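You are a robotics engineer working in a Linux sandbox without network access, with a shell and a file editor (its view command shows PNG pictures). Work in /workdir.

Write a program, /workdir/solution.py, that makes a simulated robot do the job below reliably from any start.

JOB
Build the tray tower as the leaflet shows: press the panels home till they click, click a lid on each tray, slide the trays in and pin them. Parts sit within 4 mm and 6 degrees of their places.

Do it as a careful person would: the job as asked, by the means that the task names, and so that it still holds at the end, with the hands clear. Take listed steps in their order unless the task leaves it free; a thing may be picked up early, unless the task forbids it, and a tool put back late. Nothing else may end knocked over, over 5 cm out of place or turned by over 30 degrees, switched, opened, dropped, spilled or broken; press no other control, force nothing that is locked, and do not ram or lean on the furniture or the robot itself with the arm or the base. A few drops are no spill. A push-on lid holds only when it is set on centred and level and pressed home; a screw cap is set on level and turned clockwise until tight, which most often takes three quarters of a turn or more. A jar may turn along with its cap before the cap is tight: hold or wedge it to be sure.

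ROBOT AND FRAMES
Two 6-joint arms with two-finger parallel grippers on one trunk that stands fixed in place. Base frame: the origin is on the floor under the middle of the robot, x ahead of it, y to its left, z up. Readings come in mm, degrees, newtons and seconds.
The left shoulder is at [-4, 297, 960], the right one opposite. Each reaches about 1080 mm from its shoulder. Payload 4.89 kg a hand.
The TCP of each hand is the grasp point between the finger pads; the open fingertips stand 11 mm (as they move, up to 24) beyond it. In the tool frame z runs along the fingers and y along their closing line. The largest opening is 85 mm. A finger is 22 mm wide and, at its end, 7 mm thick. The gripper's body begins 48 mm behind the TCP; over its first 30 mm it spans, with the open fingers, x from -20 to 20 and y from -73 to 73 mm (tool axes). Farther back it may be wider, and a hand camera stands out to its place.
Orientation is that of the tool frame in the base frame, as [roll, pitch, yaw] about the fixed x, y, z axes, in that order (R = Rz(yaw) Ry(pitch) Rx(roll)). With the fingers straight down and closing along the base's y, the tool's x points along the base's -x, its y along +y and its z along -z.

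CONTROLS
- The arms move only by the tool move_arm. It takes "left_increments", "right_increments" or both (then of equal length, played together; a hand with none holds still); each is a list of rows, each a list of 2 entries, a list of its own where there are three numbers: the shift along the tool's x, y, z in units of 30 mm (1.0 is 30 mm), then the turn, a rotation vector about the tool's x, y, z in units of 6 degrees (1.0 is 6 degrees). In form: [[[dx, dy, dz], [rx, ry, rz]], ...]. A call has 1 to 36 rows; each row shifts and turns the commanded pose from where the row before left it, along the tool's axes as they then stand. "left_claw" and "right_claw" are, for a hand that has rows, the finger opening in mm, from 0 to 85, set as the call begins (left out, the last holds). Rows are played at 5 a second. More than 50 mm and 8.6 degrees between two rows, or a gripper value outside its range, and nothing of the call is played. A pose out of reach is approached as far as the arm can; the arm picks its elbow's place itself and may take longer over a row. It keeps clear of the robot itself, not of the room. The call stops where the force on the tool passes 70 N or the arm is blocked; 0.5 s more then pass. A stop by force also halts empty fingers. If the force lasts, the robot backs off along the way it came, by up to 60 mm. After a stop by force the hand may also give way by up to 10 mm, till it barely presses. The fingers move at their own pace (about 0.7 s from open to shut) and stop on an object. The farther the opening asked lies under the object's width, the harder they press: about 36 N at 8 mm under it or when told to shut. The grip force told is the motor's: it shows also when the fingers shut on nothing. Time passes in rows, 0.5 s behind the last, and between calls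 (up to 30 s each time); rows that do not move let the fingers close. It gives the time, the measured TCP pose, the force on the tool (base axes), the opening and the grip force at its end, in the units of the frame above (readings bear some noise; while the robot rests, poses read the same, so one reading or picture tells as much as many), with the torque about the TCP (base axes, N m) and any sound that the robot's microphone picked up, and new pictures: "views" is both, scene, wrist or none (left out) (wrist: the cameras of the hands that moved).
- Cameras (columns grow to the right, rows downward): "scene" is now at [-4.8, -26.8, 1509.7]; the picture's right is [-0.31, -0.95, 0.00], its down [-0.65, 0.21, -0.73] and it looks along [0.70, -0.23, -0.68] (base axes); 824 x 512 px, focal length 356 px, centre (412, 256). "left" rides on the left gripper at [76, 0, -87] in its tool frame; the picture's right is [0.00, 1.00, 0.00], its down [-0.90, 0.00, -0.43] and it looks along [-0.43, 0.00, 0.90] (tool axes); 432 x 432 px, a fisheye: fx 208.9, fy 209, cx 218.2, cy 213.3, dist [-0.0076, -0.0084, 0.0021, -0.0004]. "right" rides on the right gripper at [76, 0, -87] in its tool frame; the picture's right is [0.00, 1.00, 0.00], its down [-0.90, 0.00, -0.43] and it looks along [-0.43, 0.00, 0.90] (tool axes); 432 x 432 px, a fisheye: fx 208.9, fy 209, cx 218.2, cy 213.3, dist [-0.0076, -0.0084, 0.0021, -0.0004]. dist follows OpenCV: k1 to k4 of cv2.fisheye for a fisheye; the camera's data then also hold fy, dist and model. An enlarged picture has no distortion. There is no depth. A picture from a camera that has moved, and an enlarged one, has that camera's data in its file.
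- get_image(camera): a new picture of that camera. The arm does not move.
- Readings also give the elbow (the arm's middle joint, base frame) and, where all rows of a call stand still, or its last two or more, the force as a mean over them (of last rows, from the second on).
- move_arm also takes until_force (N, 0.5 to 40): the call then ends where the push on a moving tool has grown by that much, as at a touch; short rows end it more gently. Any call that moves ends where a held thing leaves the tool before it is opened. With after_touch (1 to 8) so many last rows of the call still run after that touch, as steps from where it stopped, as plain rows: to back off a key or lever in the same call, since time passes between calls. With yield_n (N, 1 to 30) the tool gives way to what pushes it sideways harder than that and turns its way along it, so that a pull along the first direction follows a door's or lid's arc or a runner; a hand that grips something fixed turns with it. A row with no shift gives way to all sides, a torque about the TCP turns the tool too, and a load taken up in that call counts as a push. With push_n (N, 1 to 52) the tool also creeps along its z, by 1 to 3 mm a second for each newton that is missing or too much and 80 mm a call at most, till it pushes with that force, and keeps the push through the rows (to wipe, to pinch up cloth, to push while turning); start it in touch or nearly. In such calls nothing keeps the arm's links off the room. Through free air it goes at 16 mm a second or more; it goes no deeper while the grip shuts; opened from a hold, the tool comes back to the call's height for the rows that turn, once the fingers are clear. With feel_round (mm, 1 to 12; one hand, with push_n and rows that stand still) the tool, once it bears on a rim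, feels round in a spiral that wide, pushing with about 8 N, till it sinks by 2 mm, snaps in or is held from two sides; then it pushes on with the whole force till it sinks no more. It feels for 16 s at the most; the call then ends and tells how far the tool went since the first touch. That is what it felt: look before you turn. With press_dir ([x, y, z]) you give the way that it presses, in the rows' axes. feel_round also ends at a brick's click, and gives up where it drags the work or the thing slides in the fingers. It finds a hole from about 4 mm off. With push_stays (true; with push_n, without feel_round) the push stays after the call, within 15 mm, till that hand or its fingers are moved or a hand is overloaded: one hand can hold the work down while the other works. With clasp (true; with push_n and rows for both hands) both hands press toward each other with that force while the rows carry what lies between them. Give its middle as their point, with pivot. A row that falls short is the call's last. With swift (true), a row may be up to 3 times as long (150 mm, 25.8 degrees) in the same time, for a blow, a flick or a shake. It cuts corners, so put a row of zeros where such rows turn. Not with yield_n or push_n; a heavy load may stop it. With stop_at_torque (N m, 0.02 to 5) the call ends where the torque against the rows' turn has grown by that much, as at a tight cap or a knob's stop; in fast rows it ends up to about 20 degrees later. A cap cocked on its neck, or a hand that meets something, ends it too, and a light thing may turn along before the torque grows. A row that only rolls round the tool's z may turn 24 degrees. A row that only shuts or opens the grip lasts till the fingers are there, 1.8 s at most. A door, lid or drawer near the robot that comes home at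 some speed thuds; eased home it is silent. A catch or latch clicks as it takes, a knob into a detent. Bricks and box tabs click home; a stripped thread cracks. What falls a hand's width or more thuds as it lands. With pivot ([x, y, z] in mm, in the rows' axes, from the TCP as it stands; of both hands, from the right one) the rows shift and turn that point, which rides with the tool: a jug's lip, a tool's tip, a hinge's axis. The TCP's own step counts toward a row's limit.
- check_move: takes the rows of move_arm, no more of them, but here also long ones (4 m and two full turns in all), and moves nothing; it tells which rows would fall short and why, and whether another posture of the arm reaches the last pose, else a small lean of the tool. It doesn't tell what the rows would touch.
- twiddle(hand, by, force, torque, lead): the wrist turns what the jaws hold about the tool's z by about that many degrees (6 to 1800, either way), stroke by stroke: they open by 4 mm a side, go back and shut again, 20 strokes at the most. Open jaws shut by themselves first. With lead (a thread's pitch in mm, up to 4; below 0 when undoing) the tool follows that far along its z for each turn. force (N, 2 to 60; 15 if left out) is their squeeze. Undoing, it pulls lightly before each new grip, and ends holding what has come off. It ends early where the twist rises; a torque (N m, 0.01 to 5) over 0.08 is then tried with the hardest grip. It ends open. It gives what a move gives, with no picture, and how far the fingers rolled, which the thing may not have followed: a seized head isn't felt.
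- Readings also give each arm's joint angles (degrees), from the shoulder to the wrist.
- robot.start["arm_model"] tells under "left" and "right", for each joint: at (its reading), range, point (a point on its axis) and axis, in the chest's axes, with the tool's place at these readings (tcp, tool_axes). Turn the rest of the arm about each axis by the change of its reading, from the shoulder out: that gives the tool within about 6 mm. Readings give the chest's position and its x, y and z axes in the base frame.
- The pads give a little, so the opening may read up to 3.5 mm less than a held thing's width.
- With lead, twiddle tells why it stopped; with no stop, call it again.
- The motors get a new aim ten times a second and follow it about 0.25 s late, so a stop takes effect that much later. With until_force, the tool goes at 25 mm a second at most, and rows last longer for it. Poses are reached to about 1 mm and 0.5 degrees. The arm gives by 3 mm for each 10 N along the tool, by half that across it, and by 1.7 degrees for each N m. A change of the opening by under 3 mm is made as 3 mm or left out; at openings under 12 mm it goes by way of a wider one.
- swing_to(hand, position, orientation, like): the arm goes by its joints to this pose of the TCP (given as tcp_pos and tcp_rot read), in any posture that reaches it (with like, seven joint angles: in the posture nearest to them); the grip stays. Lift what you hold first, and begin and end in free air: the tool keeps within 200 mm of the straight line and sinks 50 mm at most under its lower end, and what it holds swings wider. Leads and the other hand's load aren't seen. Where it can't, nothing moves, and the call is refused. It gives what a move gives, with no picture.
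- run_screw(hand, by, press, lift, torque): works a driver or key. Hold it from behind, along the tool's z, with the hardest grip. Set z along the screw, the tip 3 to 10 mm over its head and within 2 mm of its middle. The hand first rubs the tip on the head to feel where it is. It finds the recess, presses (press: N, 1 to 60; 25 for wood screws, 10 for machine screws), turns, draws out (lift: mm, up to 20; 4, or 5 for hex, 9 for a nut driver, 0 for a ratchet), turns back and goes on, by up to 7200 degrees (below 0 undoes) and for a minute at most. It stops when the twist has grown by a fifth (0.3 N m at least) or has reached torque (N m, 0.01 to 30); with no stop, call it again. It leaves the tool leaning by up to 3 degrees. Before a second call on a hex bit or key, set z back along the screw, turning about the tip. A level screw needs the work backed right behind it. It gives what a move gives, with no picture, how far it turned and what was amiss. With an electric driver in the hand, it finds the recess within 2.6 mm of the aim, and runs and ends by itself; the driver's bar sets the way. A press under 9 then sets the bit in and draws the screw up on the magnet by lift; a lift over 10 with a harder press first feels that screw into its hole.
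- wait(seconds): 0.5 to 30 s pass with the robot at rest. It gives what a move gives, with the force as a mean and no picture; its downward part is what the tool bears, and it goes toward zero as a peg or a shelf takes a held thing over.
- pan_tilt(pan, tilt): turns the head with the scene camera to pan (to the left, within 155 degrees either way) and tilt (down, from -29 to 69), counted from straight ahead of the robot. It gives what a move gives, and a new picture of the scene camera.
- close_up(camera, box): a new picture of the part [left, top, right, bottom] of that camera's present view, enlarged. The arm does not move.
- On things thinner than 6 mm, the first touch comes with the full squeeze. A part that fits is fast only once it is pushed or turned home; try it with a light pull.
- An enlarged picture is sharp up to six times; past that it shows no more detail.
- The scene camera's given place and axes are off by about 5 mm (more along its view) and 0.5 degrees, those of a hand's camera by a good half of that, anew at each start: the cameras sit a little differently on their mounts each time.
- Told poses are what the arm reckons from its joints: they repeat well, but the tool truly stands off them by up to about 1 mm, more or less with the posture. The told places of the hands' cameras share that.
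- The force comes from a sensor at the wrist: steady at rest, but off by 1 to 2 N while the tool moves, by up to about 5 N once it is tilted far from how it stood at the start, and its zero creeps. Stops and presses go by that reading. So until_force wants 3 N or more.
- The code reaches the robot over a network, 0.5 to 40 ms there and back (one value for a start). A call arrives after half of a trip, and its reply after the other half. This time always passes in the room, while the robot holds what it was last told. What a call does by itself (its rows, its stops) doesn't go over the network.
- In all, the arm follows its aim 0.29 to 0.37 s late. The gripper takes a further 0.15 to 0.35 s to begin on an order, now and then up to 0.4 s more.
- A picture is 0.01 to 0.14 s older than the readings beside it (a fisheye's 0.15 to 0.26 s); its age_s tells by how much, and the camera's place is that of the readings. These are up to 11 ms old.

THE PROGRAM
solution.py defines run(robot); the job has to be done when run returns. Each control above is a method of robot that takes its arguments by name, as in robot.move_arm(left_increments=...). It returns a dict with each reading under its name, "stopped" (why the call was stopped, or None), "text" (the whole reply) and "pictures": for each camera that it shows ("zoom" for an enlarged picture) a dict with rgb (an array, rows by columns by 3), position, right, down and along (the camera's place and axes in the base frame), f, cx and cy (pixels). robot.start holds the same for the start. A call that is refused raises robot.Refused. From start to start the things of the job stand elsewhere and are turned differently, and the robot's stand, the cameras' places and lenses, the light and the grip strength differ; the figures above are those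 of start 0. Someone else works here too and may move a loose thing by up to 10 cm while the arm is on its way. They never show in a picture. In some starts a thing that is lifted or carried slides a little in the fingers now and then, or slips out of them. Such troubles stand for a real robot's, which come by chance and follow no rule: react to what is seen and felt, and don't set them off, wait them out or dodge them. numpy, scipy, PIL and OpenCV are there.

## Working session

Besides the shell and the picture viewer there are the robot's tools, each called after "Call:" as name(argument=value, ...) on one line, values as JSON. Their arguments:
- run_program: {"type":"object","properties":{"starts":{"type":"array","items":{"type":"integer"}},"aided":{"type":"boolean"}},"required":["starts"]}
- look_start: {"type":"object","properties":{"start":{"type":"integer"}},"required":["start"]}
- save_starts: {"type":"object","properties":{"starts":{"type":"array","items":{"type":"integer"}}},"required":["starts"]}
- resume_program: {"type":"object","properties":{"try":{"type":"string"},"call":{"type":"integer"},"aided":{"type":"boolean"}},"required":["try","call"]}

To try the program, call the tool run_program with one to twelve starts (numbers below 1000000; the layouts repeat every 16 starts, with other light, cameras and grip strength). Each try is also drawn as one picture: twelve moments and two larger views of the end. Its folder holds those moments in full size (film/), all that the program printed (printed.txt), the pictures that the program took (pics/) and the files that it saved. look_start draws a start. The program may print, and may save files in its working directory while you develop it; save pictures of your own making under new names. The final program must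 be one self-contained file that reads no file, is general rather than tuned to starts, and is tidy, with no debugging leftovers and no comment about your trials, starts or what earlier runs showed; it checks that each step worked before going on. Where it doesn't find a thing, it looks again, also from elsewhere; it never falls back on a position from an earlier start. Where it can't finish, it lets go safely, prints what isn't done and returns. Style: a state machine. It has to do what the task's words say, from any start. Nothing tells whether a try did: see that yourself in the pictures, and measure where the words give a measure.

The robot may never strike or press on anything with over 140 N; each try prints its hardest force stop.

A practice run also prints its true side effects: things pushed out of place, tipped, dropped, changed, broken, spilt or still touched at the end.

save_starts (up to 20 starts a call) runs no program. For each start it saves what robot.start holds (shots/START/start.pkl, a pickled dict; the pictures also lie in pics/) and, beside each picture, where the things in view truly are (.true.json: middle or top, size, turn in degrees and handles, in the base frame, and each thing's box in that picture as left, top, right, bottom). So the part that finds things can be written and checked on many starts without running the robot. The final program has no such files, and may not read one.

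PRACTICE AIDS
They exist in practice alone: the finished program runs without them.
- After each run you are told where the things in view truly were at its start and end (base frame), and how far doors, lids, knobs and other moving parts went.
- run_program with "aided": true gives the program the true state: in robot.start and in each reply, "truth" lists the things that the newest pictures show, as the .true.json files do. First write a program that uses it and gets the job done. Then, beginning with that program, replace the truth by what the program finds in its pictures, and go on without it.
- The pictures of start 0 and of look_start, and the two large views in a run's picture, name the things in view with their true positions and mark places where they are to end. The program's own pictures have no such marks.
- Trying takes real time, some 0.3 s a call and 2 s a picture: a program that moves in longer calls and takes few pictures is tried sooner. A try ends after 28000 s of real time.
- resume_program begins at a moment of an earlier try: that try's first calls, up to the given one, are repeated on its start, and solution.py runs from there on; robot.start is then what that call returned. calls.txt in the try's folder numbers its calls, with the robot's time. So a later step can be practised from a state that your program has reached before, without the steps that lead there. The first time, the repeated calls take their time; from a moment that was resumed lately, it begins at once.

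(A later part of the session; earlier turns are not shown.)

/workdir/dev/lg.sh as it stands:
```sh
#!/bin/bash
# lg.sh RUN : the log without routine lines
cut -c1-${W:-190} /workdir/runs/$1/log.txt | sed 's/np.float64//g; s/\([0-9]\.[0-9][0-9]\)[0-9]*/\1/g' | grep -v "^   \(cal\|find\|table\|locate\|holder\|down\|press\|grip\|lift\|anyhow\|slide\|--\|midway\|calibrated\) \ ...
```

```bash
cd /workdir && ls runs/055_start404 | tail -45 | tr '\n' ' '; echo; W=220 dev/lg.sh 055_start404 | head -50; grep -n "holder\|rehome" runs/055_start404/log.txt | cut -c1-200 | head -40; cat dev/dbg.py
```

```text
f022.pkl f024.pkl f025.pkl f027.pkl f028.pkl f030.pkl f031.pkl f033.pkl f034.pkl f036.pkl f037.pkl f039.pkl f040.pkl f042.pkl f043.pkl f044.pkl f045.pkl f046.pkl f047.pkl f049.pkl f050.pkl f052.pkl f053.pkl f054.pkl f055.pkl f056.pkl f057.pkl f058.pkl f060.pkl film.png log.txt p009.pkl p016.pkl p023.pkl p026.pkl p029.pkl p032.pkl p035.pkl p038.pkl p041.pkl p048.pkl p051.pkl p059.pkl printed.txt solution.py 
{'back': [(43.74)], 'purple': [(156.58)], 'teal': [(71.81)], 'pin': [56.81]}
   move back base right (10, 6.0, 24, 1.0, False, (0, 0, 10), None, False) 24.79 30.00 
   DROP back 43.74 [820.   16.5 947.4]
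pick: the back does not come up
   rehome back 0.53 0.79 122 [ 0.61 -0.31  0.03  0.25  6.58  0.29] #11.2
   rehome back 0.46 0.93 137 [ 0.39 -0.27 -0.44 -0.07  6.81 -0.14] #12.2
   move back base right (20, 6.0, 24, 2.0, False, (0, 0, 10), None, False) 30.00 30.00 
pick: the back does not stand in its holder
   rehome back 0.22 0.61 132 [ 0.54  0.01 -0.2  -1.64  4.36  0.9 ] #18.2
   rehome back 0.48 0.92 142 [ 0.32 -0.06 -0.19 -0.18  6.92 -0.12] #19.2
   move back base right (0, 6.0, 24, 0.0, False, (0, 0, 10), None, False) 10.33 30.00 
pick: the back does not stand in its holder
   rehome back 0.55 0.83 131 [ 0.45 -0.56  0.25 -0.12  6.84  0.14] #25.2
   move back base right (0, 6.0, 24, 0.0, False, (0, 0, 10), None, False) 10.34 30.00 
pick: the back does not stand in its holder
   rehome back 0.54 0.86 140 [ 0.62 -0.33  0.16  0.07  6.85  0.06] #28.2
   move back base right (10, 6.0, 24, 1.0, False, (0, 0, 10), None, False) 24.85 30.00 
pick: the back does not stand in its holder
   rehome back 0.56 0.85 137 [ 0.53 -0.54  0.13 -0.06  6.81  0.17] #31.2
   move back base right (-10, 6.0, 24, 5.5, False, (0, 0, 10), None, False) 24.71 30.00 
pick: the back does not stand in its holder
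   rehome back 0.53 0.86 141 [ 0.74 -0.42  0.17 -0.07  6.76  0.01] #34.2
   move back base right (30, 6.0, 24, 3.0, False, (0, 0, 10), None, False) 30.00 30.00 
pick: the back does not stand in its holder
   rehome back 0.58 0.88 143 [ 0.93 -0.27 -0.45  0.06  6.54  0.42] #37.2
   move back base right (0, 6.0, 24, 0.0, False, (0, 0, 10), None, False) 10.42 30.00 
pick: the back does not stand in its holder
   rehome back 0.62 0.82 127 [ 0.68 -0.76 -0.3   0.36  6.38 -0.07] #40.2
   move back base right (0, 6.0, 24, 0.0, False, (0, 0, 10), None, False) 10.57 30.00 
pick: the back does not stand in its holder
   rehome back 0.49 0.91 147 [ 0.24  0.14 -0.11  0.12  6.99  0.08] #44.2
   move back base right (20, 6.0, 24, 2.0, False, (0, 0, 10), None, False) 30.00 30.00 
pick: the back does not stand in its holder
   rehome back 0.52 0.81 135 [ 0.58 -0.33  0.21  0.09  6.7   0.07] #50.2
   move back base right (-20, 6.0, 24, 7.0, False, (0, 0, 10), None, False) 30.00 30.00 
pick: the back does not stand in its holder
   rehome back 0.50 0.77 114 [ 0.1  -0.52 -0.17  0.    6.98  0.06] #53.2
   rehome back 0.46 0.91 137 [ 0.2   0.04 -0.45  0.05  6.85 -0.14] #54.2
   hunt back ((0.66), 395, array([826.45,  19.32, 811.59]), (6.48)) #54.4
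   examine back 3 ((0.64), 690, array([826.4 ,  19.48, 810.79]), (6.66)) #57.0
   rehome back 0.50 0.81 122 [ 0.36 -0.39 -0.02  0.08  6.78  0.05] #58.2
   move back base right (10, 6.0, 24, 1.0, False, (0, 0, 10), None, False) 24.41 30.00 
pick: the back does not stand in its holder
Not done: back, purple, teal, top, pin
50:   holder back 0.81 0.82 140 [ 0.1   0.54 -0.57 -0.05  0.06  0.15] #10.0
51:   holder purple 0.88 0.92 167 [-0.16  0.21 -0.21 -0.03 -0.08  0.02] #10.1
52:   holder teal 0.86 0.92 62 [-0.92  0.12 -0.45 -0.04 -0.01  0.05] #10.2
60:   holder purple 0.85 0.84 134 [ 0.15  0.14 -0.26  0.01  0.1  -0.42] #11.0
61:   holder teal 0.83 0.65 116 [ 0.15  0.87 -0.38 -0.1   0.01  0.74] #11.1
62:   rehome back 0.53 0.79 122 [ 0.61 -0.31  0.03  0.25  6.58  0.29] #11.2
63:   holder pin 0.97 0.97 68 [ 0.4  -0.17  0.13  0.02  0.03 -0.  ] #11.3
74:   holder purple 0.82 0.81 132 [ 0.13  0.53 -0.56  0.03  0.02 -0.57] #12.0
75:   holder teal 0.74 0.76 142 [ 0.17 -0.3  -0.38 -0.04  0.06  0.09] #12.1
76:   rehome back 0.46 0.93 137 [ 0.39 -0.27 -0.44 -0.07  6.81 -0.14] #12.2
77:   holder pin 0.93 0.91 67 [ 0.38 -0.26  0.01  0.04  0.04 -0.  ] #12.3
78:   holder purple 0.95 0.95 147 [-1.65  0.06 -0.86 -0.07 -0.02  0.03] #13.0
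79:   holder teal 0.87 0.88 73 [-0.18 -0.24 -0.35 -0.04  0.   -0.12] #13.1
80:   holder back 0.15 0.35 104 [-1.77 -0.02  0.06 -0.4   4.81 -0.27] #13.2
81:   holder pin 1.00 1.00 28 [ 0.1  -0.2  -0.    0.01  0.   -0.  ] #13.3
82:   holder purple 0.87 0.89 104 [ 0.3   0.46 -0.15 -0.02  0.03  0.22] #14.0
83:   holder teal 0.82 0.83 128 [ 1.27 -0.28 -0.12 -0.05  0.02  0.06] #14.1
84:   holder back 0.25 0.56 123 [ 0.32 -0.08 -0.19 -1.61  4.38  0.64] #14.2
85:   holder pin 0.92 0.91 65 [-0.14 -0.49 -0.48  0.05 -0.01  0.  ] #14.3
86:   holder purple 0.85 0.85 114 [-0.66  0.38 -0.29 -0.17  0.09 -0.11] #15.0
87:   holder teal 0.97 0.97 106 [-0.12  0.03 -0.43  0.09 -0.02  0.62] #15.1
88:   holder back 0.25 0.67 126 [ 0.42  0.46  0.12  0.27  6.41 -0.58] #15.2
89:   holder pin 0.99 0.99 67 [ 0.33 -0.34  0.19  0.07  0.04 -0.  ] #15.3
104:   holder purple 0.92 0.92 146 [-0.42  0.15 -0.43 -0.13 -0.01 -0.03] #17.0
105:   holder teal 0.90 0.76 94 [-1.28  0.26 -0.56 -0.03 -0.03  0.05] #17.1
106:   holder back 0.41 0.27 139 [ 1.4  -0.58 -0.01 -0.08  0.12  0.08] #17.2
107:pick: the back does not stand in its holder
111:   holder purple 0.71 0.71 146 [ 0.33  0.55 -0.35  0.02  0.03 -0.01] #18.0
112:   holder teal 0.80 0.79 123 [ 0.87 -0.43  0.03  0.01  0.07  0.17] #18.1
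113:   rehome back 0.22 0.61 132 [ 0.54  0.01 -0.2  -1.64  4.36  0.9 ] #18.2
114:   holder pin 0.92 0.85 66 [-0.13  0.19 -0.17 -0.02  0.   -0.  ] #18.3
123:   holder purple 0.83 0.83 132 [ 0.21  0.62 -0.65 -0.03 -0.01 -0.49] #19.0
124:   holder teal 0.71 0.75 119 [-0.02 -0.17 -0.15 -0.05  0.05  0.03] #19.1
125:   rehome back 0.48 0.92 142 [ 0.32 -0.06 -0.19 -0.18  6.92 -0.12] #19.2
126:   holder pin 0.93 0.93 67 [ 0.41 -0.23  0.04  0.05  0.04 -0.01] #19.3
127:   holder purple 0.95 0.95 147 [-1.63  0.06 -0.54 -0.1  -0.03 -0.08] #20.0
128:   holder teal 0.93 0.89 117 [-0.6   0.84 -0.38 -0.07 -0.03 -0.28] #20.1
129:   holder back 0.14 0.32 104 [-1.61 -0.15 -0.07 -0.38  4.78 -0.42] #20.2
130:   holder pin 0.97 0.97 30 [ 0.11 -0.24 -0.    0.03  0.01 -0.  ] #20.3
131:   holder purple 0.84 0.86 103 [ 0.13  0.47 -0.4   0.01  0.02 -0.05] #21.0


import pickle, time as _t
np.set_printoptions(precision=2, suppress=True, linewidth=220)
_n = [0]
import builtins as _b
def _log(*a):
    with open('log.txt', 'a') as f: _b.print(*a, file=f)
def print(*a, **k):
    _log(*a)
    _n.append(0)
    if len(_n) < 8 or 'Not done' in str(a[0]) or 'is built' in str(a[0]): _b.print(*a)
_truth=[None]
_NAMES={'back':'tower back','purple':'purple tower side','teal':'teal tower side','top':'tower top','pin':'locking pin','base':'tower base','lid':'tray lid',**{c:c+' drill tray' for c in TRAYS}}
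def _miss(name, place):
    k=name.split()[0]; w=SHAPES[k].wire; c=apply(place,(w.min(0)+w.max(0))/2)
    ts=[t for t in (_truth[0] or []) if t['name']==_NAMES[k]]
    if not ts: return None,None
    t=min(ts,key=lambda t:np.linalg.norm(t['centre']-c)); return t['centre']-c,t
def debug(*a, fit=None, held=None):
    if held is not None and _truth[0]:
        d0,t=_miss(a[1],held[0]@held[1]); d1,_=_miss(a[1],fit.place)
        if t: a+=('TRUE-prior',(d0@held[0][:3,:3]).round(1),'-fit',(d1@held[0][:3,:3]).round(1),'tilt',t['tilt'],round(float(slant(fit.place)),1))
    tag = ''
    if fit is not None:
        pic = fit.pictures[0]
        if not hasattr(pic, 'tag'):
            _n[0] += 1; pic.tag = _n[0]; pic.fits = []
        pic.fits.append(dict(name=a[:2], place=fit.place, members=[(next((k for k, v in SHAPES.items() if v is s), None) or next(k + '*' for k, v in FALLEN_SHAPES.items() if v is s), o) for s, o in fit.members],
                             blockers=[(b.frame, b.half) for b in fit.blockers], play=fit.play, mount=fit.mount, prior=getattr(fit, 'prior', None), held=held, truth=_truth[0]))
        d = {k: v for k, v in pic.__dict__.items() if k != 'boxes'}
        d['rgb'] = pic.rgb.astype('uint8'); d['boxes'] = [(b.frame, b.half) for b in pic.boxes]
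        pickle.dump(d, open(f'f{pic.tag:03d}.pkl', 'wb')); tag = f'#{pic.tag}.{len(pic.fits)-1}'
    _log('  ', *[f'{x:.2f}' if isinstance(x, (float, np.floating)) else x for x in a], tag)
_fi = Fit.__init__
def _init(self, members, place, *a, **k):
    self.prior = place; _fi(self, members, place, *a, **k)
Fit.__init__ = _init
_call = Link.call
def _c(self, control, **k):
    r = _call(self, control, **k)
    if r.get('clock', 0) > 3500: raise SystemExit('runaway')
    if r.get('truth'): _truth[0]=r['truth']['things'] if isinstance(r['truth'],dict) else r['truth']
    ex = [l for l in r['text'].split('\n') if l.startswith('heard')]
    if ex or (r.get('stopped') and 'until_force' not in k): _log('     *', control, r.get('stopped'), ex)
    if 'blocked' in str(r.get('stopped')): _log(r['text']); pickle.dump((k, {a: b for a, b in r.items() if a != 'pictures'}), open(f'b{len(_n):03d}.pkl', 'wb'))
    return r
Link.call = _c
_nm = Planner.next_move
def _next(self, name):
    m = _nm(self, name); _n[0] += 1
    st = {t.name: dict(offset=t.offset, parent=t.parent and t.parent.name, doubt=t.doubt, fallen=t.fallen, fitted=t.fitted, last=t.last) for t in self.room.things + [self.room.table]}
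    pickle.dump((name, st, [(h.rest, h.aim, h.calibrated, h.usable) for h in self.hands], self.favourite.name), open(f'p{_n[0]:03d}.pkl', 'wb'))
    if m is None: _log('   noplan', f'p{_n[0]:03d}')
    return m
Planner.next_move = _next
```

```bash
cd /workdir && cat src/g_plan.py
```

```text
# ---------------------------------------------------------------- choosing grasps and places

class State(Enum):
    SURVEY = auto()
    SEARCH = auto()
    PLAN = auto()
    PICK = auto()
    CARRY = auto()
    PRESS = auto()
    SLIDE = auto()
    THREAD = auto()
    LAY = auto()
    RELEASE = auto()
    CHECK = auto()
    RECOVER = auto()
    FINISH = auto()
    DONE = auto()


HOVER = 55.0        # the height over a grasp from which the hand looks, and to which it lifts
AMPLE = 14.0        # more room than this makes a move no better
LEASTS = (4, 0, -2)   # the room to spare that is asked of a move, as long as there is such a move
LEANS = (0, 10, -10, 20, -20, 30, -30, 40, -40)
TRAY_ENTRY = -100.0
TRAY_WAY_OUT = (0, -30, 35)
LONGEST_SEARCH = 45.0   # seconds spent on looking for a free spot
FACING = -90.0      # on the table, the heading of a tray or the tower whose front is toward the robot

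Grasp = namedtuple("Grasp", "tool lean width opening cost askew pinch tipped sideways",
                   defaults=(False, (0, 0, 10), None, False))
Move = namedtuple("Move", "thing seat hand grasp")


def grasps_at(spot, yaws, width, opening, cost=0.0, leans=LEANS, askew=False):
    """Tool poses in a part's frame that pinch it at the spot, with the pads' lowest corner at the spot's height."""
    def tool(yaw, lean):
        tips = shift(np.clip(0.24 * lean, -7, 7), 0, 11 * abs(np.sin(np.radians(lean))))
        return shift(*spot) @ turn("z", yaw) @ tips @ pointing(0, lean) @ shift(z=-fingertip(width))

    return [Grasp(tool(yaw, lean), lean, width, opening, cost + max(0.1 * lean, -0.15 * lean), askew)
            for yaw in yaws for lean in leans]


def knob_grasps(height, width, length):
    """Pinches of an oblong knob. Those askew may turn the part; they only serve to fetch it from a corner."""
    spot = (0, 0, height)
    return (grasps_at(spot, ACROSS, width, width + 17) + grasps_at(spot, LENGTHWISE, length, length + 17, 2)
            + grasps_at(spot, (70, 110, -70, -110), width, width + 26, 9, LEANS[3:], askew=True)
            + grasps_at(spot, (20, 160, -20, -160), length, length + 17, 11, LEANS[3:], askew=True))


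def lying_grasps(width, depth, align, height, angles, cost=0.0):
    """Pinches across the y of a part that lies on either side, with the fingers at the angles to its z.

    The pads reach depth under its middle. Of the heights at which they meet it, align picks the one that is height.
    """
    pad = gripper_boxes(width)[0].wire(0.25) * (1, 0, 1)
    grasps = []
    for side, roll, angle in itertools.product((0, 180), (0, 180), angles):
        tool = pointing(0, -angle) @ turn("z", roll)
        tool = shift(x=-depth - apply(tool, pad)[:, 0].min()) @ tool
        meeting = pad[apply(tool, pad)[:, 0] < depth + 0.6]
        tool = turn("z", side) @ shift(z=height - align(apply(tool, meeting)[:, 2])) @ tool
        grasps.append(Grasp(tool, angle, width, min(width + 14, OPEN), cost + 3 * (not roll),
                            pinch=meeting.mean(axis=0), sideways=True))
    return grasps


def tab_grasps(foot_width):
    """Pinches of a lying panel's tabs, close to its shoulders."""
    return (lying_grasps(30, 2.4, np.min, PANEL_HEIGHT + 0.6, (30, 37, 45), 6)
            + lying_grasps(30, 2.4, np.min, PANEL_HEIGHT + 1.2, (90, 105), 5)
            + lying_grasps(foot_width, 2.4, np.max, -1.8, (90, 105, 135, 145), 4)
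            + lying_grasps(foot_width, 2.4, np.max, -3.5, (75,), 5))


def tipping_grasp(yaw, far, tilt, tips, width, cost, short=0.0):
    """A grasp of an overturned part that cannot lay it flat, but can stand it on its far edge at the tilt.

    The far edge and the pose of the fingertips are given in the part's frame, turned by the yaw. The edge is aimed
    short of its place by so many mm.
    """
    side = turn("z", yaw)
    return Grasp(side @ tips @ shift(z=-fingertip(width)), 90, width, width + 17, cost, askew=True, sideways=True,
                 tipped=side @ shift(x=far - short) @ turn("y", tilt) @ shift(x=-far) @ inv(side))


def rim_grasps(yaw, near, far, thickness, leans=(0, 20, -20, -32)):
    """Pinches through the thickness of a part's near rim. Fingers that lean turn the part as they shut."""
    def grasp(lean, skew, roll):
        tips = shift(near + 14, 0, thickness / 2) @ turn("z", skew) @ turn("y", 90 + lean) @ turn("z", roll)
        swing = (far - near - 14) * (np.cos(np.radians(50)) - np.cos(np.radians(50 - lean)))
        return tipping_grasp(yaw, far, 50 - lean, tips, thickness, 8 + abs(skew) / 15 + abs(lean) / 4, swing)

    return [grasp(*angles) for angles in itertools.product(leans, (0, 20, -20, 40, -40), (90, -90))]


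def edge_grasps(half_width):
    """Rim pinches of a panel that stands on a long edge, to lay it down on either face."""
    faces = [shift(z=PANEL_THICKNESS / 2) @ turn("y", face) @ shift(z=-PANEL_HEIGHT / 2) for face in (90, -90)]
    return [grasp._replace(tool=inv(lying) @ grasp.tool, tipped=inv(lying) @ grasp.tipped @ lying)
            for lying, yaw in itertools.product(faces, (90, -90))
            for grasp in rim_grasps(yaw, -half_width, half_width, PANEL_THICKNESS, (0, 20, -20))]


def under_grasps(yaw, along, far, width):
    """Pinches across a part that lies upside down, with the fingers slanting toward its far end."""
    return [tipping_grasp(yaw, far, min(70, 120 - lean), shift(along, 0, 12 - 11 * np.sin(np.radians(lean)))
                          @ turn("y", lean), width, 10) for lean in (45, 55, 65)]


ACROSS, LENGTHWISE = (90, -90), (0, 180)
GRASPS = {
    **dict.fromkeys(PANELS, grasps_at((0, 0, PANEL_HEIGHT - 22), ACROSS, PANEL_THICKNESS, 24, 0, (0, 10, 20, 30, 40))
                    + grasps_at((0, 0, PANEL_HEIGHT - 22), ACROSS, PANEL_THICKNESS, 24, 4, (-10, -20, -30, -40))),
    "top": knob_grasps(TOP_PLATE + 3, 14, 44),
    "lid": knob_grasps(LID_PLATE + 1.3, 12, 36),
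    "pin": grasps_at((0, 0, PIN_LENGTH - PIN_HEAD + 2), range(0, 360, 30), 18, 38),
}
LYING_GRASPS = {
    "back": [grasp for height in (105, 70, 35) for grasp in lying_grasps(68, 2.4, np.mean, height, (35, 45, 55, 90))]
            + tab_grasps(40) + edge_grasps(34),
    "purple": tab_grasps(60) + edge_grasps(45),
    "teal": tab_grasps(74) + edge_grasps(45),
    "pin": lying_grasps(18, 6, np.mean, PIN_LENGTH - PIN_HEAD / 2, (35, 45, 55, 90))
           + [grasp for height in (90, 50) for grasp in lying_grasps(6, 3.5, np.mean, height, (45, 90), 4)],
    "top": [grasp for yaw, near, far in ((0, -42, 42), (180, -42, 42), (90, -45, 54), (-90, -54, 45))
            for grasp in rim_grasps(yaw, near, far, TOP_PLATE)],
    "lid": [grasp for yaw in LENGTHWISE for grasp in rim_grasps(yaw, -27, 27, LID_PLATE)]
           + [grasp for yaw in ACROSS for grasp in under_grasps(yaw, -20, 44, 54)],
    **dict.fromkeys(TRAYS, rim_grasps(0, -27, 27, 15) + rim_grasps(180, -27, 27, 15)
                    + under_grasps(90, -56, 44, 26) + under_grasps(90, -20, 44, 54) + under_grasps(-90, -20, 74, 54)),
}
TRAY_GRASPS = (grasps_at((0, -65, 2), ACROSS, 26, 40, 1, LEANS + (15, 25, 35))
               + grasps_at((0, 0, 3), ACROSS, 54, 68) + grasps_at((0, 25, 3), ACROSS, 54, 68, 1))
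OPEN_TRAY_GRASPS = (grasps_at((0, -57.5, 4.5), LENGTHWISE, 33, 48, 2) + grasps_at((0, 42.5, 4.5), LENGTHWISE, 3, 20, 6)
                    + grasps_at((25.5, 0, 4.5), ACROSS, 3, 20, 6) + grasps_at((-25.5, 0, 4.5), ACROSS, 3, 20, 6))


def grasps_of(thing):
    """The ways to hold a part. A closed tray can be lifted by its lid, and the base by its top or else by a panel."""
    handles = ([child for child in thing.children if child.kind in ("lid", "top")]
               or [child for child in thing.children if child.fitted])
    riders = [grasp._replace(tool=child.offset @ grasp.tool, cost=grasp.cost + 1)
              for child in handles for grasp in GRASPS[child.kind] if not grasp.askew]
    grasps = TRAY_GRASPS + (riders or OPEN_TRAY_GRASPS) if thing.kind in TRAYS else GRASPS.get(thing.kind, riders)
    if thing.fallen:
        return [grasp for grasp in grasps + LYING_GRASPS.get(thing.kind, [])
                if (thing.place @ grasp.tool)[2, 2] < -0.45]
    return grasps


def in_tower(thing):
    return thing.kind in TRAYS and isinstance(thing.parent, Thing)


def approach(thing, grasp):
    """The shift from which a hand comes to a thing: from above, but from the front to a tray in the tower."""
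    if thing.fallen:
        return -HOVER * (thing.place @ grasp.tool)[:3, 2]
    return thing.parent.place[:3, :3] @ TRAY_WAY_OUT if in_tower(thing) else HOVER * UP


def lift(thing):
    """The shift that takes a thing clear of what it rests in."""
    if in_tower(thing):
        return thing.parent.place[:3, :3] @ (0, TRAY_ENTRY - 12, 2)
    return HOVER * (thing.place[:3, 2] if slant(thing.place) < 30 else UP)


def resting(thing):
    """How a part rests on a level plane: upright, but a panel or the pin on the side that is now its lower one."""
    if thing.kind not in HOLDERS:
        return EYE
    lying = turn("y", -90 if thing.place[2, 0] > 0 else 90) @ shift(*-thing.shape.middle)
    return shift(z=-apply(lying, thing.shape.wire)[:, 2].min()) @ lying


class Seat:
    """Where a part is to go: a pose on its parent (None: on the table), and the shifts that lead there."""

    def __init__(self, parent, offset, lead_in, action, lead_out=(0, 0, HOVER)):
        self.parent, self.offset, self.lead_in, self.action, self.lead_out = parent, offset, lead_in, action, lead_out

    @property
    def frame(self):
        return EYE if self.parent is None else self.parent.place

    def place(self, off=(0, 0, 0)):
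        return self.frame @ shift(*off) @ self.offset

    def way_out(self, tool, grasp):
        """Where the opened hand goes. Fingers that came from the side back out, lest they stay astride of the part."""
        return tool @ shift(z=-HOVER) if grasp.sideways else shift(*(self.frame[:3, :3] @ self.lead_out)) @ tool


def table_seat(place, grasp):
    return Seat(None, place if grasp.tipped is None else place @ grasp.tipped, [(0, 0, 35)], State.LAY)


def lid_seats(tray):
    return [Seat(tray, ON_TRAY @ turn("z", yaw), [(0, 0, 45), (0, 0, 9)], State.PRESS) for yaw in (0, 180)]


def holder_seats(holder, kind):
    yaws, lead_in = (range(0, 360, 30), (70, 47)) if kind == "pin" else ((0, 180), (45, 17))
    return [Seat(holder, IN_HOLDER[kind] @ turn("z", yaw), [(0, 0, z) for z in lead_in], State.LAY) for yaw in yaws]


def tower_seats(base, kind):
    offset = IN_TOWER[kind]
    if kind in TRAYS:
        return [Seat(base, offset, [(0, TRAY_ENTRY - 12, 45), (0, TRAY_ENTRY, 7)], State.SLIDE, TRAY_WAY_OUT)]
    if kind == "pin":
        return [Seat(base, offset @ turn("z", yaw), [(0, 0, 140)], State.THREAD, (0, -10, HOVER))
                for yaw in range(0, 360, 30)]
    if kind == "top":
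        return [Seat(base, offset, [(0, 0, 45), (0, 0, 13)], State.PRESS)]
    if kind == "back":
        return [Seat(base, offset, [(0, 0, 45), (0, 0, 17)], State.PRESS)]
    return [Seat(base, offset, [(0, -16, 45), (0, -3, 17)], State.PRESS)]


class Planner:
    """Chooses the next part to move, the hand, the grasp and the seat."""

    def __init__(self, room, parts, hands):
        self.room, self.parts, self.hands = room, parts, hands
        self.base = parts["base"]
        self.favourite = None
        self.failures = Counter()
        self.seat_margins = {}   # those worked out for the move that is being chosen

    def note_failure(self, move):
        self.failures[move.thing, move.hand, move.grasp.tool.tobytes()] += 1

    def forget_failure(self, move):
        self.failures[move.thing, move.hand, move.grasp.tool.tobytes()] -= 1

    def bed(self, thing):
        """The things that a fallen one may rest on, so that the hand has to come close to them."""
        return [other for other in self.room.things if thing.fallen and not other.root.doubt]

    def pick_margin(self, hand, thing, grasp):
        tools = [shift(*way) @ thing.place @ grasp.tool for way in np.linspace(0, approach(thing, grasp), 4)]
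        return self.room.margin(hand, tools, grasp.opening, ignore=[thing],
                                beside=self.bed(thing) + thing.root.family())

    def seat_margin(self, hand, thing, grasp, seat):
        stops = list(seat.lead_in) + [np.array(seat.lead_in[-1]) / 2, (0, 0, 0)]
        beside = seat.parent.root.family() if seat.parent else self.bed(thing)
        margin = self.room.margin(hand, [seat.place(off) @ grasp.tool for off in stops], grasp.width,
                                  (thing, inv(grasp.tool)), beside=beside)
        if margin < LEASTS[-1]:
            return margin
        leaving = [seat.place() @ grasp.tool, seat.way_out(seat.place() @ grasp.tool, grasp)]
        return min(margin, self.room.margin(hand, leaving, grasp.width + 10, ignore=thing.family(), beside=beside))

    def known_seat_margin(self, hand, thing, grasp, seat):
        scene = tuple(other.offset.tobytes() for other in self.room.standing() if other is not thing)
        key = hand, thing, grasp.tool.tobytes(), seat.offset.tobytes(), scene
        if key not in self.seat_margins:
            self.seat_margins[key] = self.seat_margin(hand, thing, grasp, seat)
        return self.seat_margins[key]

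    def holds(self, thing, action, steepest=90):
        """Each hand and grasp with its cost, the cheapest first. Pressing is best done upright."""
        options = [(grasp.cost + 0.004 * grasp.lean ** 2 * (action is State.PRESS) + 3 * (hand is not self.favourite)
                    + 2 * (not hand.calibrated) + 4 * self.failures[thing, hand, grasp.tool.tobytes()], hand, grasp)
                   for hand in self.hands if hand.usable for grasp in grasps_of(thing)
                   if action is State.LAY or grasp.tipped is None
                   if action is not State.PRESS or (abs(grasp.lean) <= steepest and not grasp.askew)]
        return sorted(options, key=lambda option: option[0])

    def has_way(self, move):
        thing, seat, hand, grasp = move
        over, before = shift(*lift(thing)) @ thing.place @ grasp.tool, seat.place(seat.lead_in[0]) @ grasp.tool
        return self.room.route(hand, over, before, grasp.width, (thing, inv(grasp.tool))) is not None

    def direct(self, things, seats, least, steepest=90):
        """The best move that takes one of the things straight to one of the seats, or None."""
        best, best_mark = None, -np.inf
        options = [hold + (thing,) for thing in things for hold in self.holds(thing, seats[0].action, steepest)]
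        for cost, hand, grasp, thing in sorted(options, key=lambda option: option[0]):
            for seat in seats:
                needed = max(least, best_mark + cost + 0.01)
                if needed > AMPLE:
                    return best
                margin = min(self.known_seat_margin(hand, thing, grasp, seat), AMPLE)
                if margin >= needed:
                    margin = min(margin, self.pick_margin(hand, thing, grasp))
                    if margin >= needed and self.has_way(Move(thing, seat, hand, grasp)):
                        best, best_mark = Move(thing, seat, hand, grasp), margin - cost
        return best

    def can_seat(self, thing, seats, least, steepest=90):
        """Whether some hand could put the thing into one of the seats, were it holding it."""
        return any(self.known_seat_margin(hand, thing, grasp, seat) >= least
                   for _, hand, grasp in self.holds(thing, seats[0].action, steepest) for seat in seats)

    def can_pick(self, things, least):
        return any(self.pick_margin(hand, thing, grasp) >= least
                   for thing in things for _, hand, grasp in self.holds(thing, State.LAY))

    def free_spots(self, thing, best_yaw):
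        """Poses that keep clear of the table's edges and of all other things, the nearest first.

        They are on the table; but a part that lies flat may also go on top of the rack or the base.
        """
        table, lying = self.room.table.place, thing.kind in HOLDERS
        x, y, _ = apply(inv(table), thing.place[:3, 3])
        spacing, clearance = (20, 7) if lying or thing is self.base else (40, 16)
        steps = spacing * np.arange(-16, 17)
        spots = sorted(itertools.product(steps, steps, range(-180, 180, 30)),
                       key=lambda spot: np.hypot(*spot[:2]) + abs(spot[2]) * (not lying))
        others, attitude = self.room.boxes(thing.family()), resting(thing)
        solids, centres = Boxes(others), np.array([[box.frame[:3, 3] for box in others]])
        decks = [deck.boxes()[0] for deck in (self.parts["rack"], self.base) if deck.known and thing.kind in PANELS]
        for dx, dy, yaw in spots:
            spot = table @ flat(x + dx, y + dy, 0, best_yaw + yaw)
            height = max([0] + [2 * deck.half[2] for deck in decks
                                if np.all(np.abs(apply(inv(deck.frame), spot[:3, 3])[:2]) < deck.half[:2] - 36)])
            spot = shift(z=height) @ spot @ attitude
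            points = apply(inv(table) @ spot, thing.shape.wire)
            if points[:, :2].min() < 20 or points[:, 0].max() > 480 or points[:, 1].max() > TABLE_SIZE[1] - 20:
                continue
            own = Boxes(box.placed(spot) for box in thing.shape.boxes)
            if (solids.clearance(apply(shift(z=clearance * bool(height)) @ table, points)[None])[0] > clearance - 0.5
                    and own.clearance(centres)[0] > 1):
                yield spot

    def relocation(self, thing, least, suits):
        """A move to a free spot on the table at which suits() holds, or None."""
        holds = [(self.pick_margin(hand, thing, grasp), cost, hand, grasp)
                 for cost, hand, grasp in self.holds(thing, State.LAY)]
        holds = sorted((hold for hold in holds if hold[0] >= least), key=lambda hold: hold[1] - min(hold[0], AMPLE))
        deadline = time.process_time() + LONGEST_SEARCH
        for place in itertools.islice(self.free_spots(thing, FACING), 800 if holds else 0):
            if time.process_time() > deadline:
                break
            moves = (Move(thing, table_seat(place, grasp), hand, grasp) for _, _, hand, grasp in holds[:10])
            move = next((move for move in moves
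                         if self.seat_margin(move.hand, thing, move.grasp, move.seat) >= least + 2), None)
            if move:
                with thing.imagined(place):
                    good = suits()
                if good and self.has_way(move):
                    return move
        return None

    def stands_well(self, thing, least):
        """Whether a tray can go straight into the tower, or the tower can take all that is still out."""
        if thing.kind in TRAYS:
            return self.direct([thing], tower_seats(self.base, thing.kind), least) is not None
        return thing is not self.base or not self.parts["top"].fitted or all(
            self.can_seat(self.parts[name], tower_seats(self.base, name), least)
            for name in TRAYS + ("pin",) if not self.parts[name].fitted)

    def clearings(self, things, least):
        """Moves that take a neighbour out of the way of the hand that is to pick up one of the things."""
        for other in self.room.standing():
            if other not in things and grasps_of(other):
                with other.imagined(shift(z=-TABLE_HEIGHT)):
                    helps = self.can_pick(things, least + 4)
                if helps:
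                    yield self.relocation(other, least, lambda: self.can_pick(things, least + 4)
                                          and self.stands_well(other, least + 2))

    def options(self, things, seats, least):
        """Moves toward getting one of the things into a seat, the plainest first; None for each that fails."""
        host, roomy, steepest = seats[0].parent, least + 2, 20 if least > 0 else 40
        if not self.stands_well(self.base, least):
            yield self.relocation(self.base, least, lambda: self.stands_well(self.base, least + 6))
        yield self.direct(things, seats, least, steepest=30 if least > 0 else 90)
        if not self.can_pick(things, least):
            yield from self.clearings(things, least)
        elif things[0].parent is not None:
            yield self.relocation(host, least, lambda: self.direct(things, seats, roomy, steepest))
        elif self.can_seat(things[0], seats, roomy, steepest):
            for thing in things:
                yield self.relocation(thing, least, lambda: self.direct([thing], seats, roomy, steepest))
        else:
            if not self.can_pick([host], least):
                yield from self.clearings([host], least)
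            yield self.relocation(host, least, lambda: self.can_seat(things[0], seats, least + 6, steepest)
                                  and self.stands_well(host, roomy))

    def homes(self, thing):
        """The seats in the holder that a part came from, if it has one."""
        holder = self.parts.get(HOLDERS.get(thing.kind))
        return holder_seats(holder, thing.kind) if holder and holder.known else []

    def rescues(self, thing, seats, least):
        """Moves that take a fallen thing to one of the seats, to its holder, or to where it lies better."""
        homes = self.homes(thing)
        if thing.kind in PANELS:   # turned round in the rack, it may be hard to get into the tower
            goals = [goal for goal in (seats, homes[:1], homes[1:] * (least <= 0)) if goal]
        else:
            goals = [goal for goal in (seats, homes) if goal]
        for goal in goals:
            yield self.direct([thing], goal, least)
        if self.can_pick([thing], least):
            yield self.relocation(thing, least, lambda: thing.kind not in HOLDERS
                                  or any(self.direct([thing], goal, least + 2) for goal in goals))
        else:
            yield from self.clearings([thing], least)

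    def put_away(self, move):
        """A seat for the held thing that is no step forward: its holder, or a free spot on the table."""
        thing, _, hand, grasp = move
        grasp = grasp._replace(tool=inv(thing.offset))
        spots = self.free_spots(thing, heading(inv(self.room.table.place) @ thing.place))
        seats = itertools.chain(self.homes(thing), (table_seat(spot, grasp) for spot in itertools.islice(spots, 200)))
        return next((seat for seat in seats if self.seat_margin(hand, thing, grasp, seat) >= 0), None)

    def next_move(self, name):
        """The next move toward fitting the named part, or None if there is none."""
        part, self.seat_margins = self.parts[name], {}
        things, seats = [part], tower_seats(self.base, name)
        if name in TRAYS and not part.children:
            things, seats = [thing for thing in self.room.standing() if thing.kind == "lid"], lid_seats(part)
        ready = seats[0].parent.known and not seats[0].parent.fallen
        searches = [self.rescues(thing, seats if ready and thing in things else [], least)
                    for thing in self.room.fallen() for least in LEASTS]
        things = [thing for thing in things if thing.known and not thing.fallen]
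        searches += [self.options(things, seats, least) for least in LEASTS if ready and things]
        return next(filter(None, itertools.chain(*searches)), None)
```

```bash
cd /workdir && for s in 403 406 409 412; do echo "== $s"; W=200 dev/lg.sh 055_start$s | head -34; done
```

```text
== 403
{'back': [(65.41)], 'purple': [(41.70)], 'teal': [(41.55)], 'pin': [89.69]}
   move back base right (0, 6.0, 24, 0.0, False, (0, 0, 10), None, False) 30.00 30.00 
   DROP back 65.41 [ 819.2 -143.9 1023.7]
carry: the right hand was stopped on its way: the held thing left the tool (induced)
   rehome back 0.86 0.80 153 [ 0.62  0.01 -0.12  0.02 -0.03  0.62] #10.2
   move back base right (0, 6.0, 24, 0.0, False, (0, 0, 10), None, False) 30.00 30.00 
   load back firm [-1.78 -1.11  1.74 -0.36  0.14 -0.07] 0.73 0.73 0.86 166 #13.0
   load back firm [ 0.24  0.41 -0.11  0.11  0.03 -0.09] 0.71 0.71 0.86 172 #14.0
   lag 0.22 
   lag 0.19 
   lag 0.38 
   lag -0.21 
   lag 0.11 
     * move_arm None ['heard: snap']
   lag 0.43 
   home [-0.49  0.64 -1.78] [-0.6  0.1 10. ] 
   move purple base right (0, 6.0, 24, 0.0, False, (0, 0, 10), None, False) 30.00 30.00 
   DROP purple 41.70 [ 829.5 -228.7  947. ]
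pick: the purple does not come up
   rehome purple 0.09 0.65 236 [ 0.25  0.71 -0.05  2.95  2.59 -0.41] #18.1
   rehome purple 0.09 0.34 149 [ 1.44  0.34  0.24 -2.66  3.04  0.27] #19.1
   rehome purple 0.53 0.93 128 [ 0.98  0.21 -0.65 -0.02  6.72 -0.41] #21.1
   move purple base right (10, 6.0, 24, 1.0, False, (0, 0, 10), None, False) 30.00 30.00 
pick: the purple does not stand in its holder
   rehome purple 0.22 0.50 116 [-2.06 -0.09  0.79 -0.37  5.95 -2.74] #25.1
   rehome purple 0.08 0.39 145 [ 1.19  0.26  0.02 -1.13  5.09 -0.37] #26.1
   rehome purple 0.56 0.91 131 [ 1.07  0.29 -0.46  0.09  6.58 -0.56] #28.1
   move purple base right (20, 6.0, 24, 2.0, False, (0, 0, 10), None, False) 30.00 30.00 
pick: the purple does not stand in its holder
   rehome purple 0.11 0.46 137 [ 2.48  0.54 -0.16  3.5   4.31  0.43] #32.1
   rehome purple 0.08 0.31 159 [ 1.08  0.17  0.16 -3.06  3.29  0.13] #33.1
   rehome purple 0.62 0.92 149 [ 1.32  0.34 -0.51 -0.01  6.69 -0.25] #35.1
   rehome purple 0.29 0.77 43 [ 1.2   0.74 -0.03 -0.18  6.38  0.33] #38.1
   rehome purple 0.35 0.94 195 [ 0.65  0.81  0.22 -0.01  6.55 -0.  ] #40.1
== 406
{'back': [(122.09)], 'purple': [(37.28)], 'teal': [(86.07)], 'pin': [137.23]}
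   move back base right (20, 6.0, 24, 2.0, False, (0, 0, 10), None, False) 26.55 30.00 
   DROP back 122.09 [ 820.4  -30.3 1069.4]
carry: the right hand was stopped on its way: the held thing left the tool (induced)
   rehome back 0.07 0.49 150 [ 0.05  0.76 -0.09 -3.25 -3.19 -0.11] #10.2
   rehome back 0.00 0.03 81 [-0.02  0.14  0.04 -0.01 -0.   -0.01] #11.2
   rehome back 0.16 0.31 99 [-0.51  0.67  0.6  -1.31  4.02 -0.06] #12.2
   rehome back 0.03 0.06 99 [ 0.02  0.69 -0.33 -0.07  0.   -0.02] #13.2
   hunt back ((0.80), 452, array([779.63, -39.81, 755.14]), (99.71)) #11.4
   examine back 3 ((0.93), 483, array([779.14, -39.82, 755.59]), (99.85)) #14.0
   move back None right (90, 68, 82, 0.0, False, array([ 0.  ,  0.  , 16.12]), None, True) 30.00 12.00 
   load back firm [-0.04 -0.17  0.2   0.12  0.25 -0.08] 0.77 0.77 0.82 149 #18.0
   load back firm [ 0.17  0.35 -0.66  0.01  0.17  0.14] 0.93 0.93 0.93 150 #19.0
   lag 0.53 
   lag 0.63 
   lag 0.67 
   lag 0.18 
   lag -0.50 
   lag 0.47 
   lag 0.75 
   examine back 3 ((0.86), 543, array([ 822.67, -203.5 ,  761.13]), (90.19)) #20.0
   move back rack right (45, 68, 82, 3.0, False, array([ 9.46,  0.  , 15.3 ]), None, True) 28.00 20.00 
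   load back firm [-1.46 -0.07  0.91 -0.09  0.08 -0.21] 0.93 0.93 0.91 148 #23.0
   load back firm [ 0.18  0.37 -0.34 -0.36  0.05 -0.07] 0.89 0.89 0.91 148 #24.0
   load back slid [-1.19  0.07  1.07  0.02 -0.06 -0.23] 0.84 0.90 0.88 147 #25.0
   lag 0.27 
   lag 0.07 
   lag 0.45 
   lag 0.28 
   lag 0.27 
   lag -1.06 
   move back base right (10, 6.0, 24, 1.0, False, (0, 0, 10), None, False) 4.46 23.61 
   load back slid [-0.08 -0.47 -0.29 -0.28 -0.32  0.23] 0.90 0.96 0.94 217 #29.0
   load back firm [-0.94  0.2   1.07  0.    0.43 -0.21] 0.95 0.95 0.90 215 #30.0
== 409
{'back': [(120.48)], 'purple': [(46.28)], 'teal': [(225.54)], 'pin': [191.74]}
   move back base right (0, 6.0, 24, 0.0, False, (0, 0, 10), None, False) 27.72 30.00 
   DROP back 120.48 [ 749.4    4.1 1067.4]
carry: the right hand was stopped on its way: the held thing left the tool (induced)
   rehome back 0.04 0.04 118 [ 1.33  0.01  0.58 -0.    0.13  0.17] #11.2
   rehome back 0.02 0.03 108 [-0.17  0.13 -0.02 -0.01 -0.    0.03] #12.2
   rehome back 0.17 0.16 106 [-1.05  0.28  0.88 -0.02 -0.09 -0.35] #13.2
   rehome back 0.03 0.05 103 [-0.    0.77 -0.2  -0.07 -0.   -0.01] #14.2
   hunt back ((0.95), 487, array([698.29,  35.01, 753.24]), (99.18)) #12.4
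   examine back 3 ((0.90), 505, array([698.34,  35.13, 753.67]), (99.43)) #15.0
   move back None right (90, 68, 82, 3.0, False, array([ 0.  ,  0.  , 16.12]), None, True) 30.00 8.00 
   load back firm [-0.    0.17  1.31 -0.01  0.1   0.08] 0.85 0.85 0.79 155 #19.0
   load back firm [-0.19  0.25 -0.24  0.04  0.31 -0.12] 0.91 0.91 0.90 155 #20.0
   lag 0.24 
   lag 0.28 
   lag 0.42 
   lag 0.52 
   lag 0.47 
   lag 0.77 
   lag -0.13 
   examine back 3 ((0.92), 444, array([ 819.43, -161.21,  759.97]), (89.92)) #21.0
   move back base left (45, 30, 44, 6, False, array([-9.46,  0.  , 21.97]), None, True) 21.72 21.37 
   load back firm [ 0.67  0.11  0.9   0.11 -0.32 -0.17] 0.87 0.87 0.81 161 #28.0
   load back slid [-0.48  0.95  0.45 -0.27  0.05 -0.3 ] 0.91 0.97 0.95 157 #29.0
   load back firm [ 0.4  -0.32 -0.27  0.22 -0.33  0.23] 0.97 0.97 0.94 81 #30.0
   lag 0.44 
   lag -0.06 
   lag 0.17 
   lag 0.67 
   lag 1.01 
     * move_arm None ['heard: snap']
   lag 1.86 
   home [ 0.36 -2.53  0.35] [ 0.1 -2.6 10.5] 
   move purple base right (0, 6.0, 24, 0.0, False, (0, 0, 10), None, False) 30.00 30.00 
== 412
{'back': [(36.94)], 'purple': [(230.62)], 'teal': [(190.71)], 'pin': [166.49]}
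   move back base left (30, 6.0, 24, 3.0, False, (0, 0, 10), None, False) 30.00 27.43 
   DROP back 36.94 [849.3 101.2 949.1]
pick: the back does not come up
   rehome back 0.77 0.75 127 [ 0.78 -0.03  0.13 -0.    0.08  0.05] #15.2
   rehome back 0.59 0.60 121 [-0.42 -0.77  0.69  0.04 -0.09 -0.08] #18.2
   hunt back ((0.74), 429, array([850.23,  95.47, 821.45]), (0.42)) #16.1
   examine back 3 ((0.76), 714, array([850.3 ,  95.63, 821.99]), (0.19)) #19.0
   move back base left (20, 6.0, 24, 2.0, False, (0, 0, 10), None, False) 30.00 8.63 
   load back firm [ 0.29 -0.45 -0.76 -0.01  0.6   0.09] 0.98 0.98 0.95 170 #23.0
   load back firm [-0.92 -0.13  0.99 -0.13 -0.4   0.07] 0.85 0.85 0.85 168 #24.0
   lag 0.00 
   lag 0.32 
   lag -0.03 
   lag 0.60 
     * move_arm None ['heard: snap']
   lag 0.82 
   home [ 0.09 -0.09 -0.13] [ 0.9 -0.9  6.5] 
   move purple base right (10, 6.0, 24, 1.0, False, (0, 0, 10), None, False) 21.34 30.00 
     * move_arm None ['heard: thud']
   DROP purple 230.62 [ 755.1 -141.  1069. ]
carry: the right hand was stopped on its way: the held thing left the tool (induced)
   rehome purple 0.00 0.00 46 [-0. -0.  0.  0. -0. -0.] #29.1
   rehome purple 0.05 0.08 208 [-1.62  0.2   0.14 -0.02 -0.12 -0.53] #31.1
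   hunt purple ((0.96), 826, array([678.38, -78.44, 769.59]), (90.04)) #29.3
   examine purple 3 ((0.94), 855, array([678.89, -78.13, 769.21]), (90.00)) #32.0
   move purple base right (37, 30, 44, 6, False, array([-9.78,  0.  , 21.48]), None, True) 18.03 24.02 
   load purple firm [ 0.12 -0.18  0.09  0.05 -0.2  -0.03] 0.99 0.99 0.99 247 #36.0
   load purple firm [ 1.45  0.4   0.27 -0.14 -1.63 -0.03] 0.95 0.95 0.96 246 #37.0
   load purple firm [-0.24 -0.01 -0.19  0.02 -0.11 -0.  ] 0.99 0.99 0.98 246 #38.0
   lag -0.06 
   lag 0.32 
   lag -0.56 
   lag -0.71 
```

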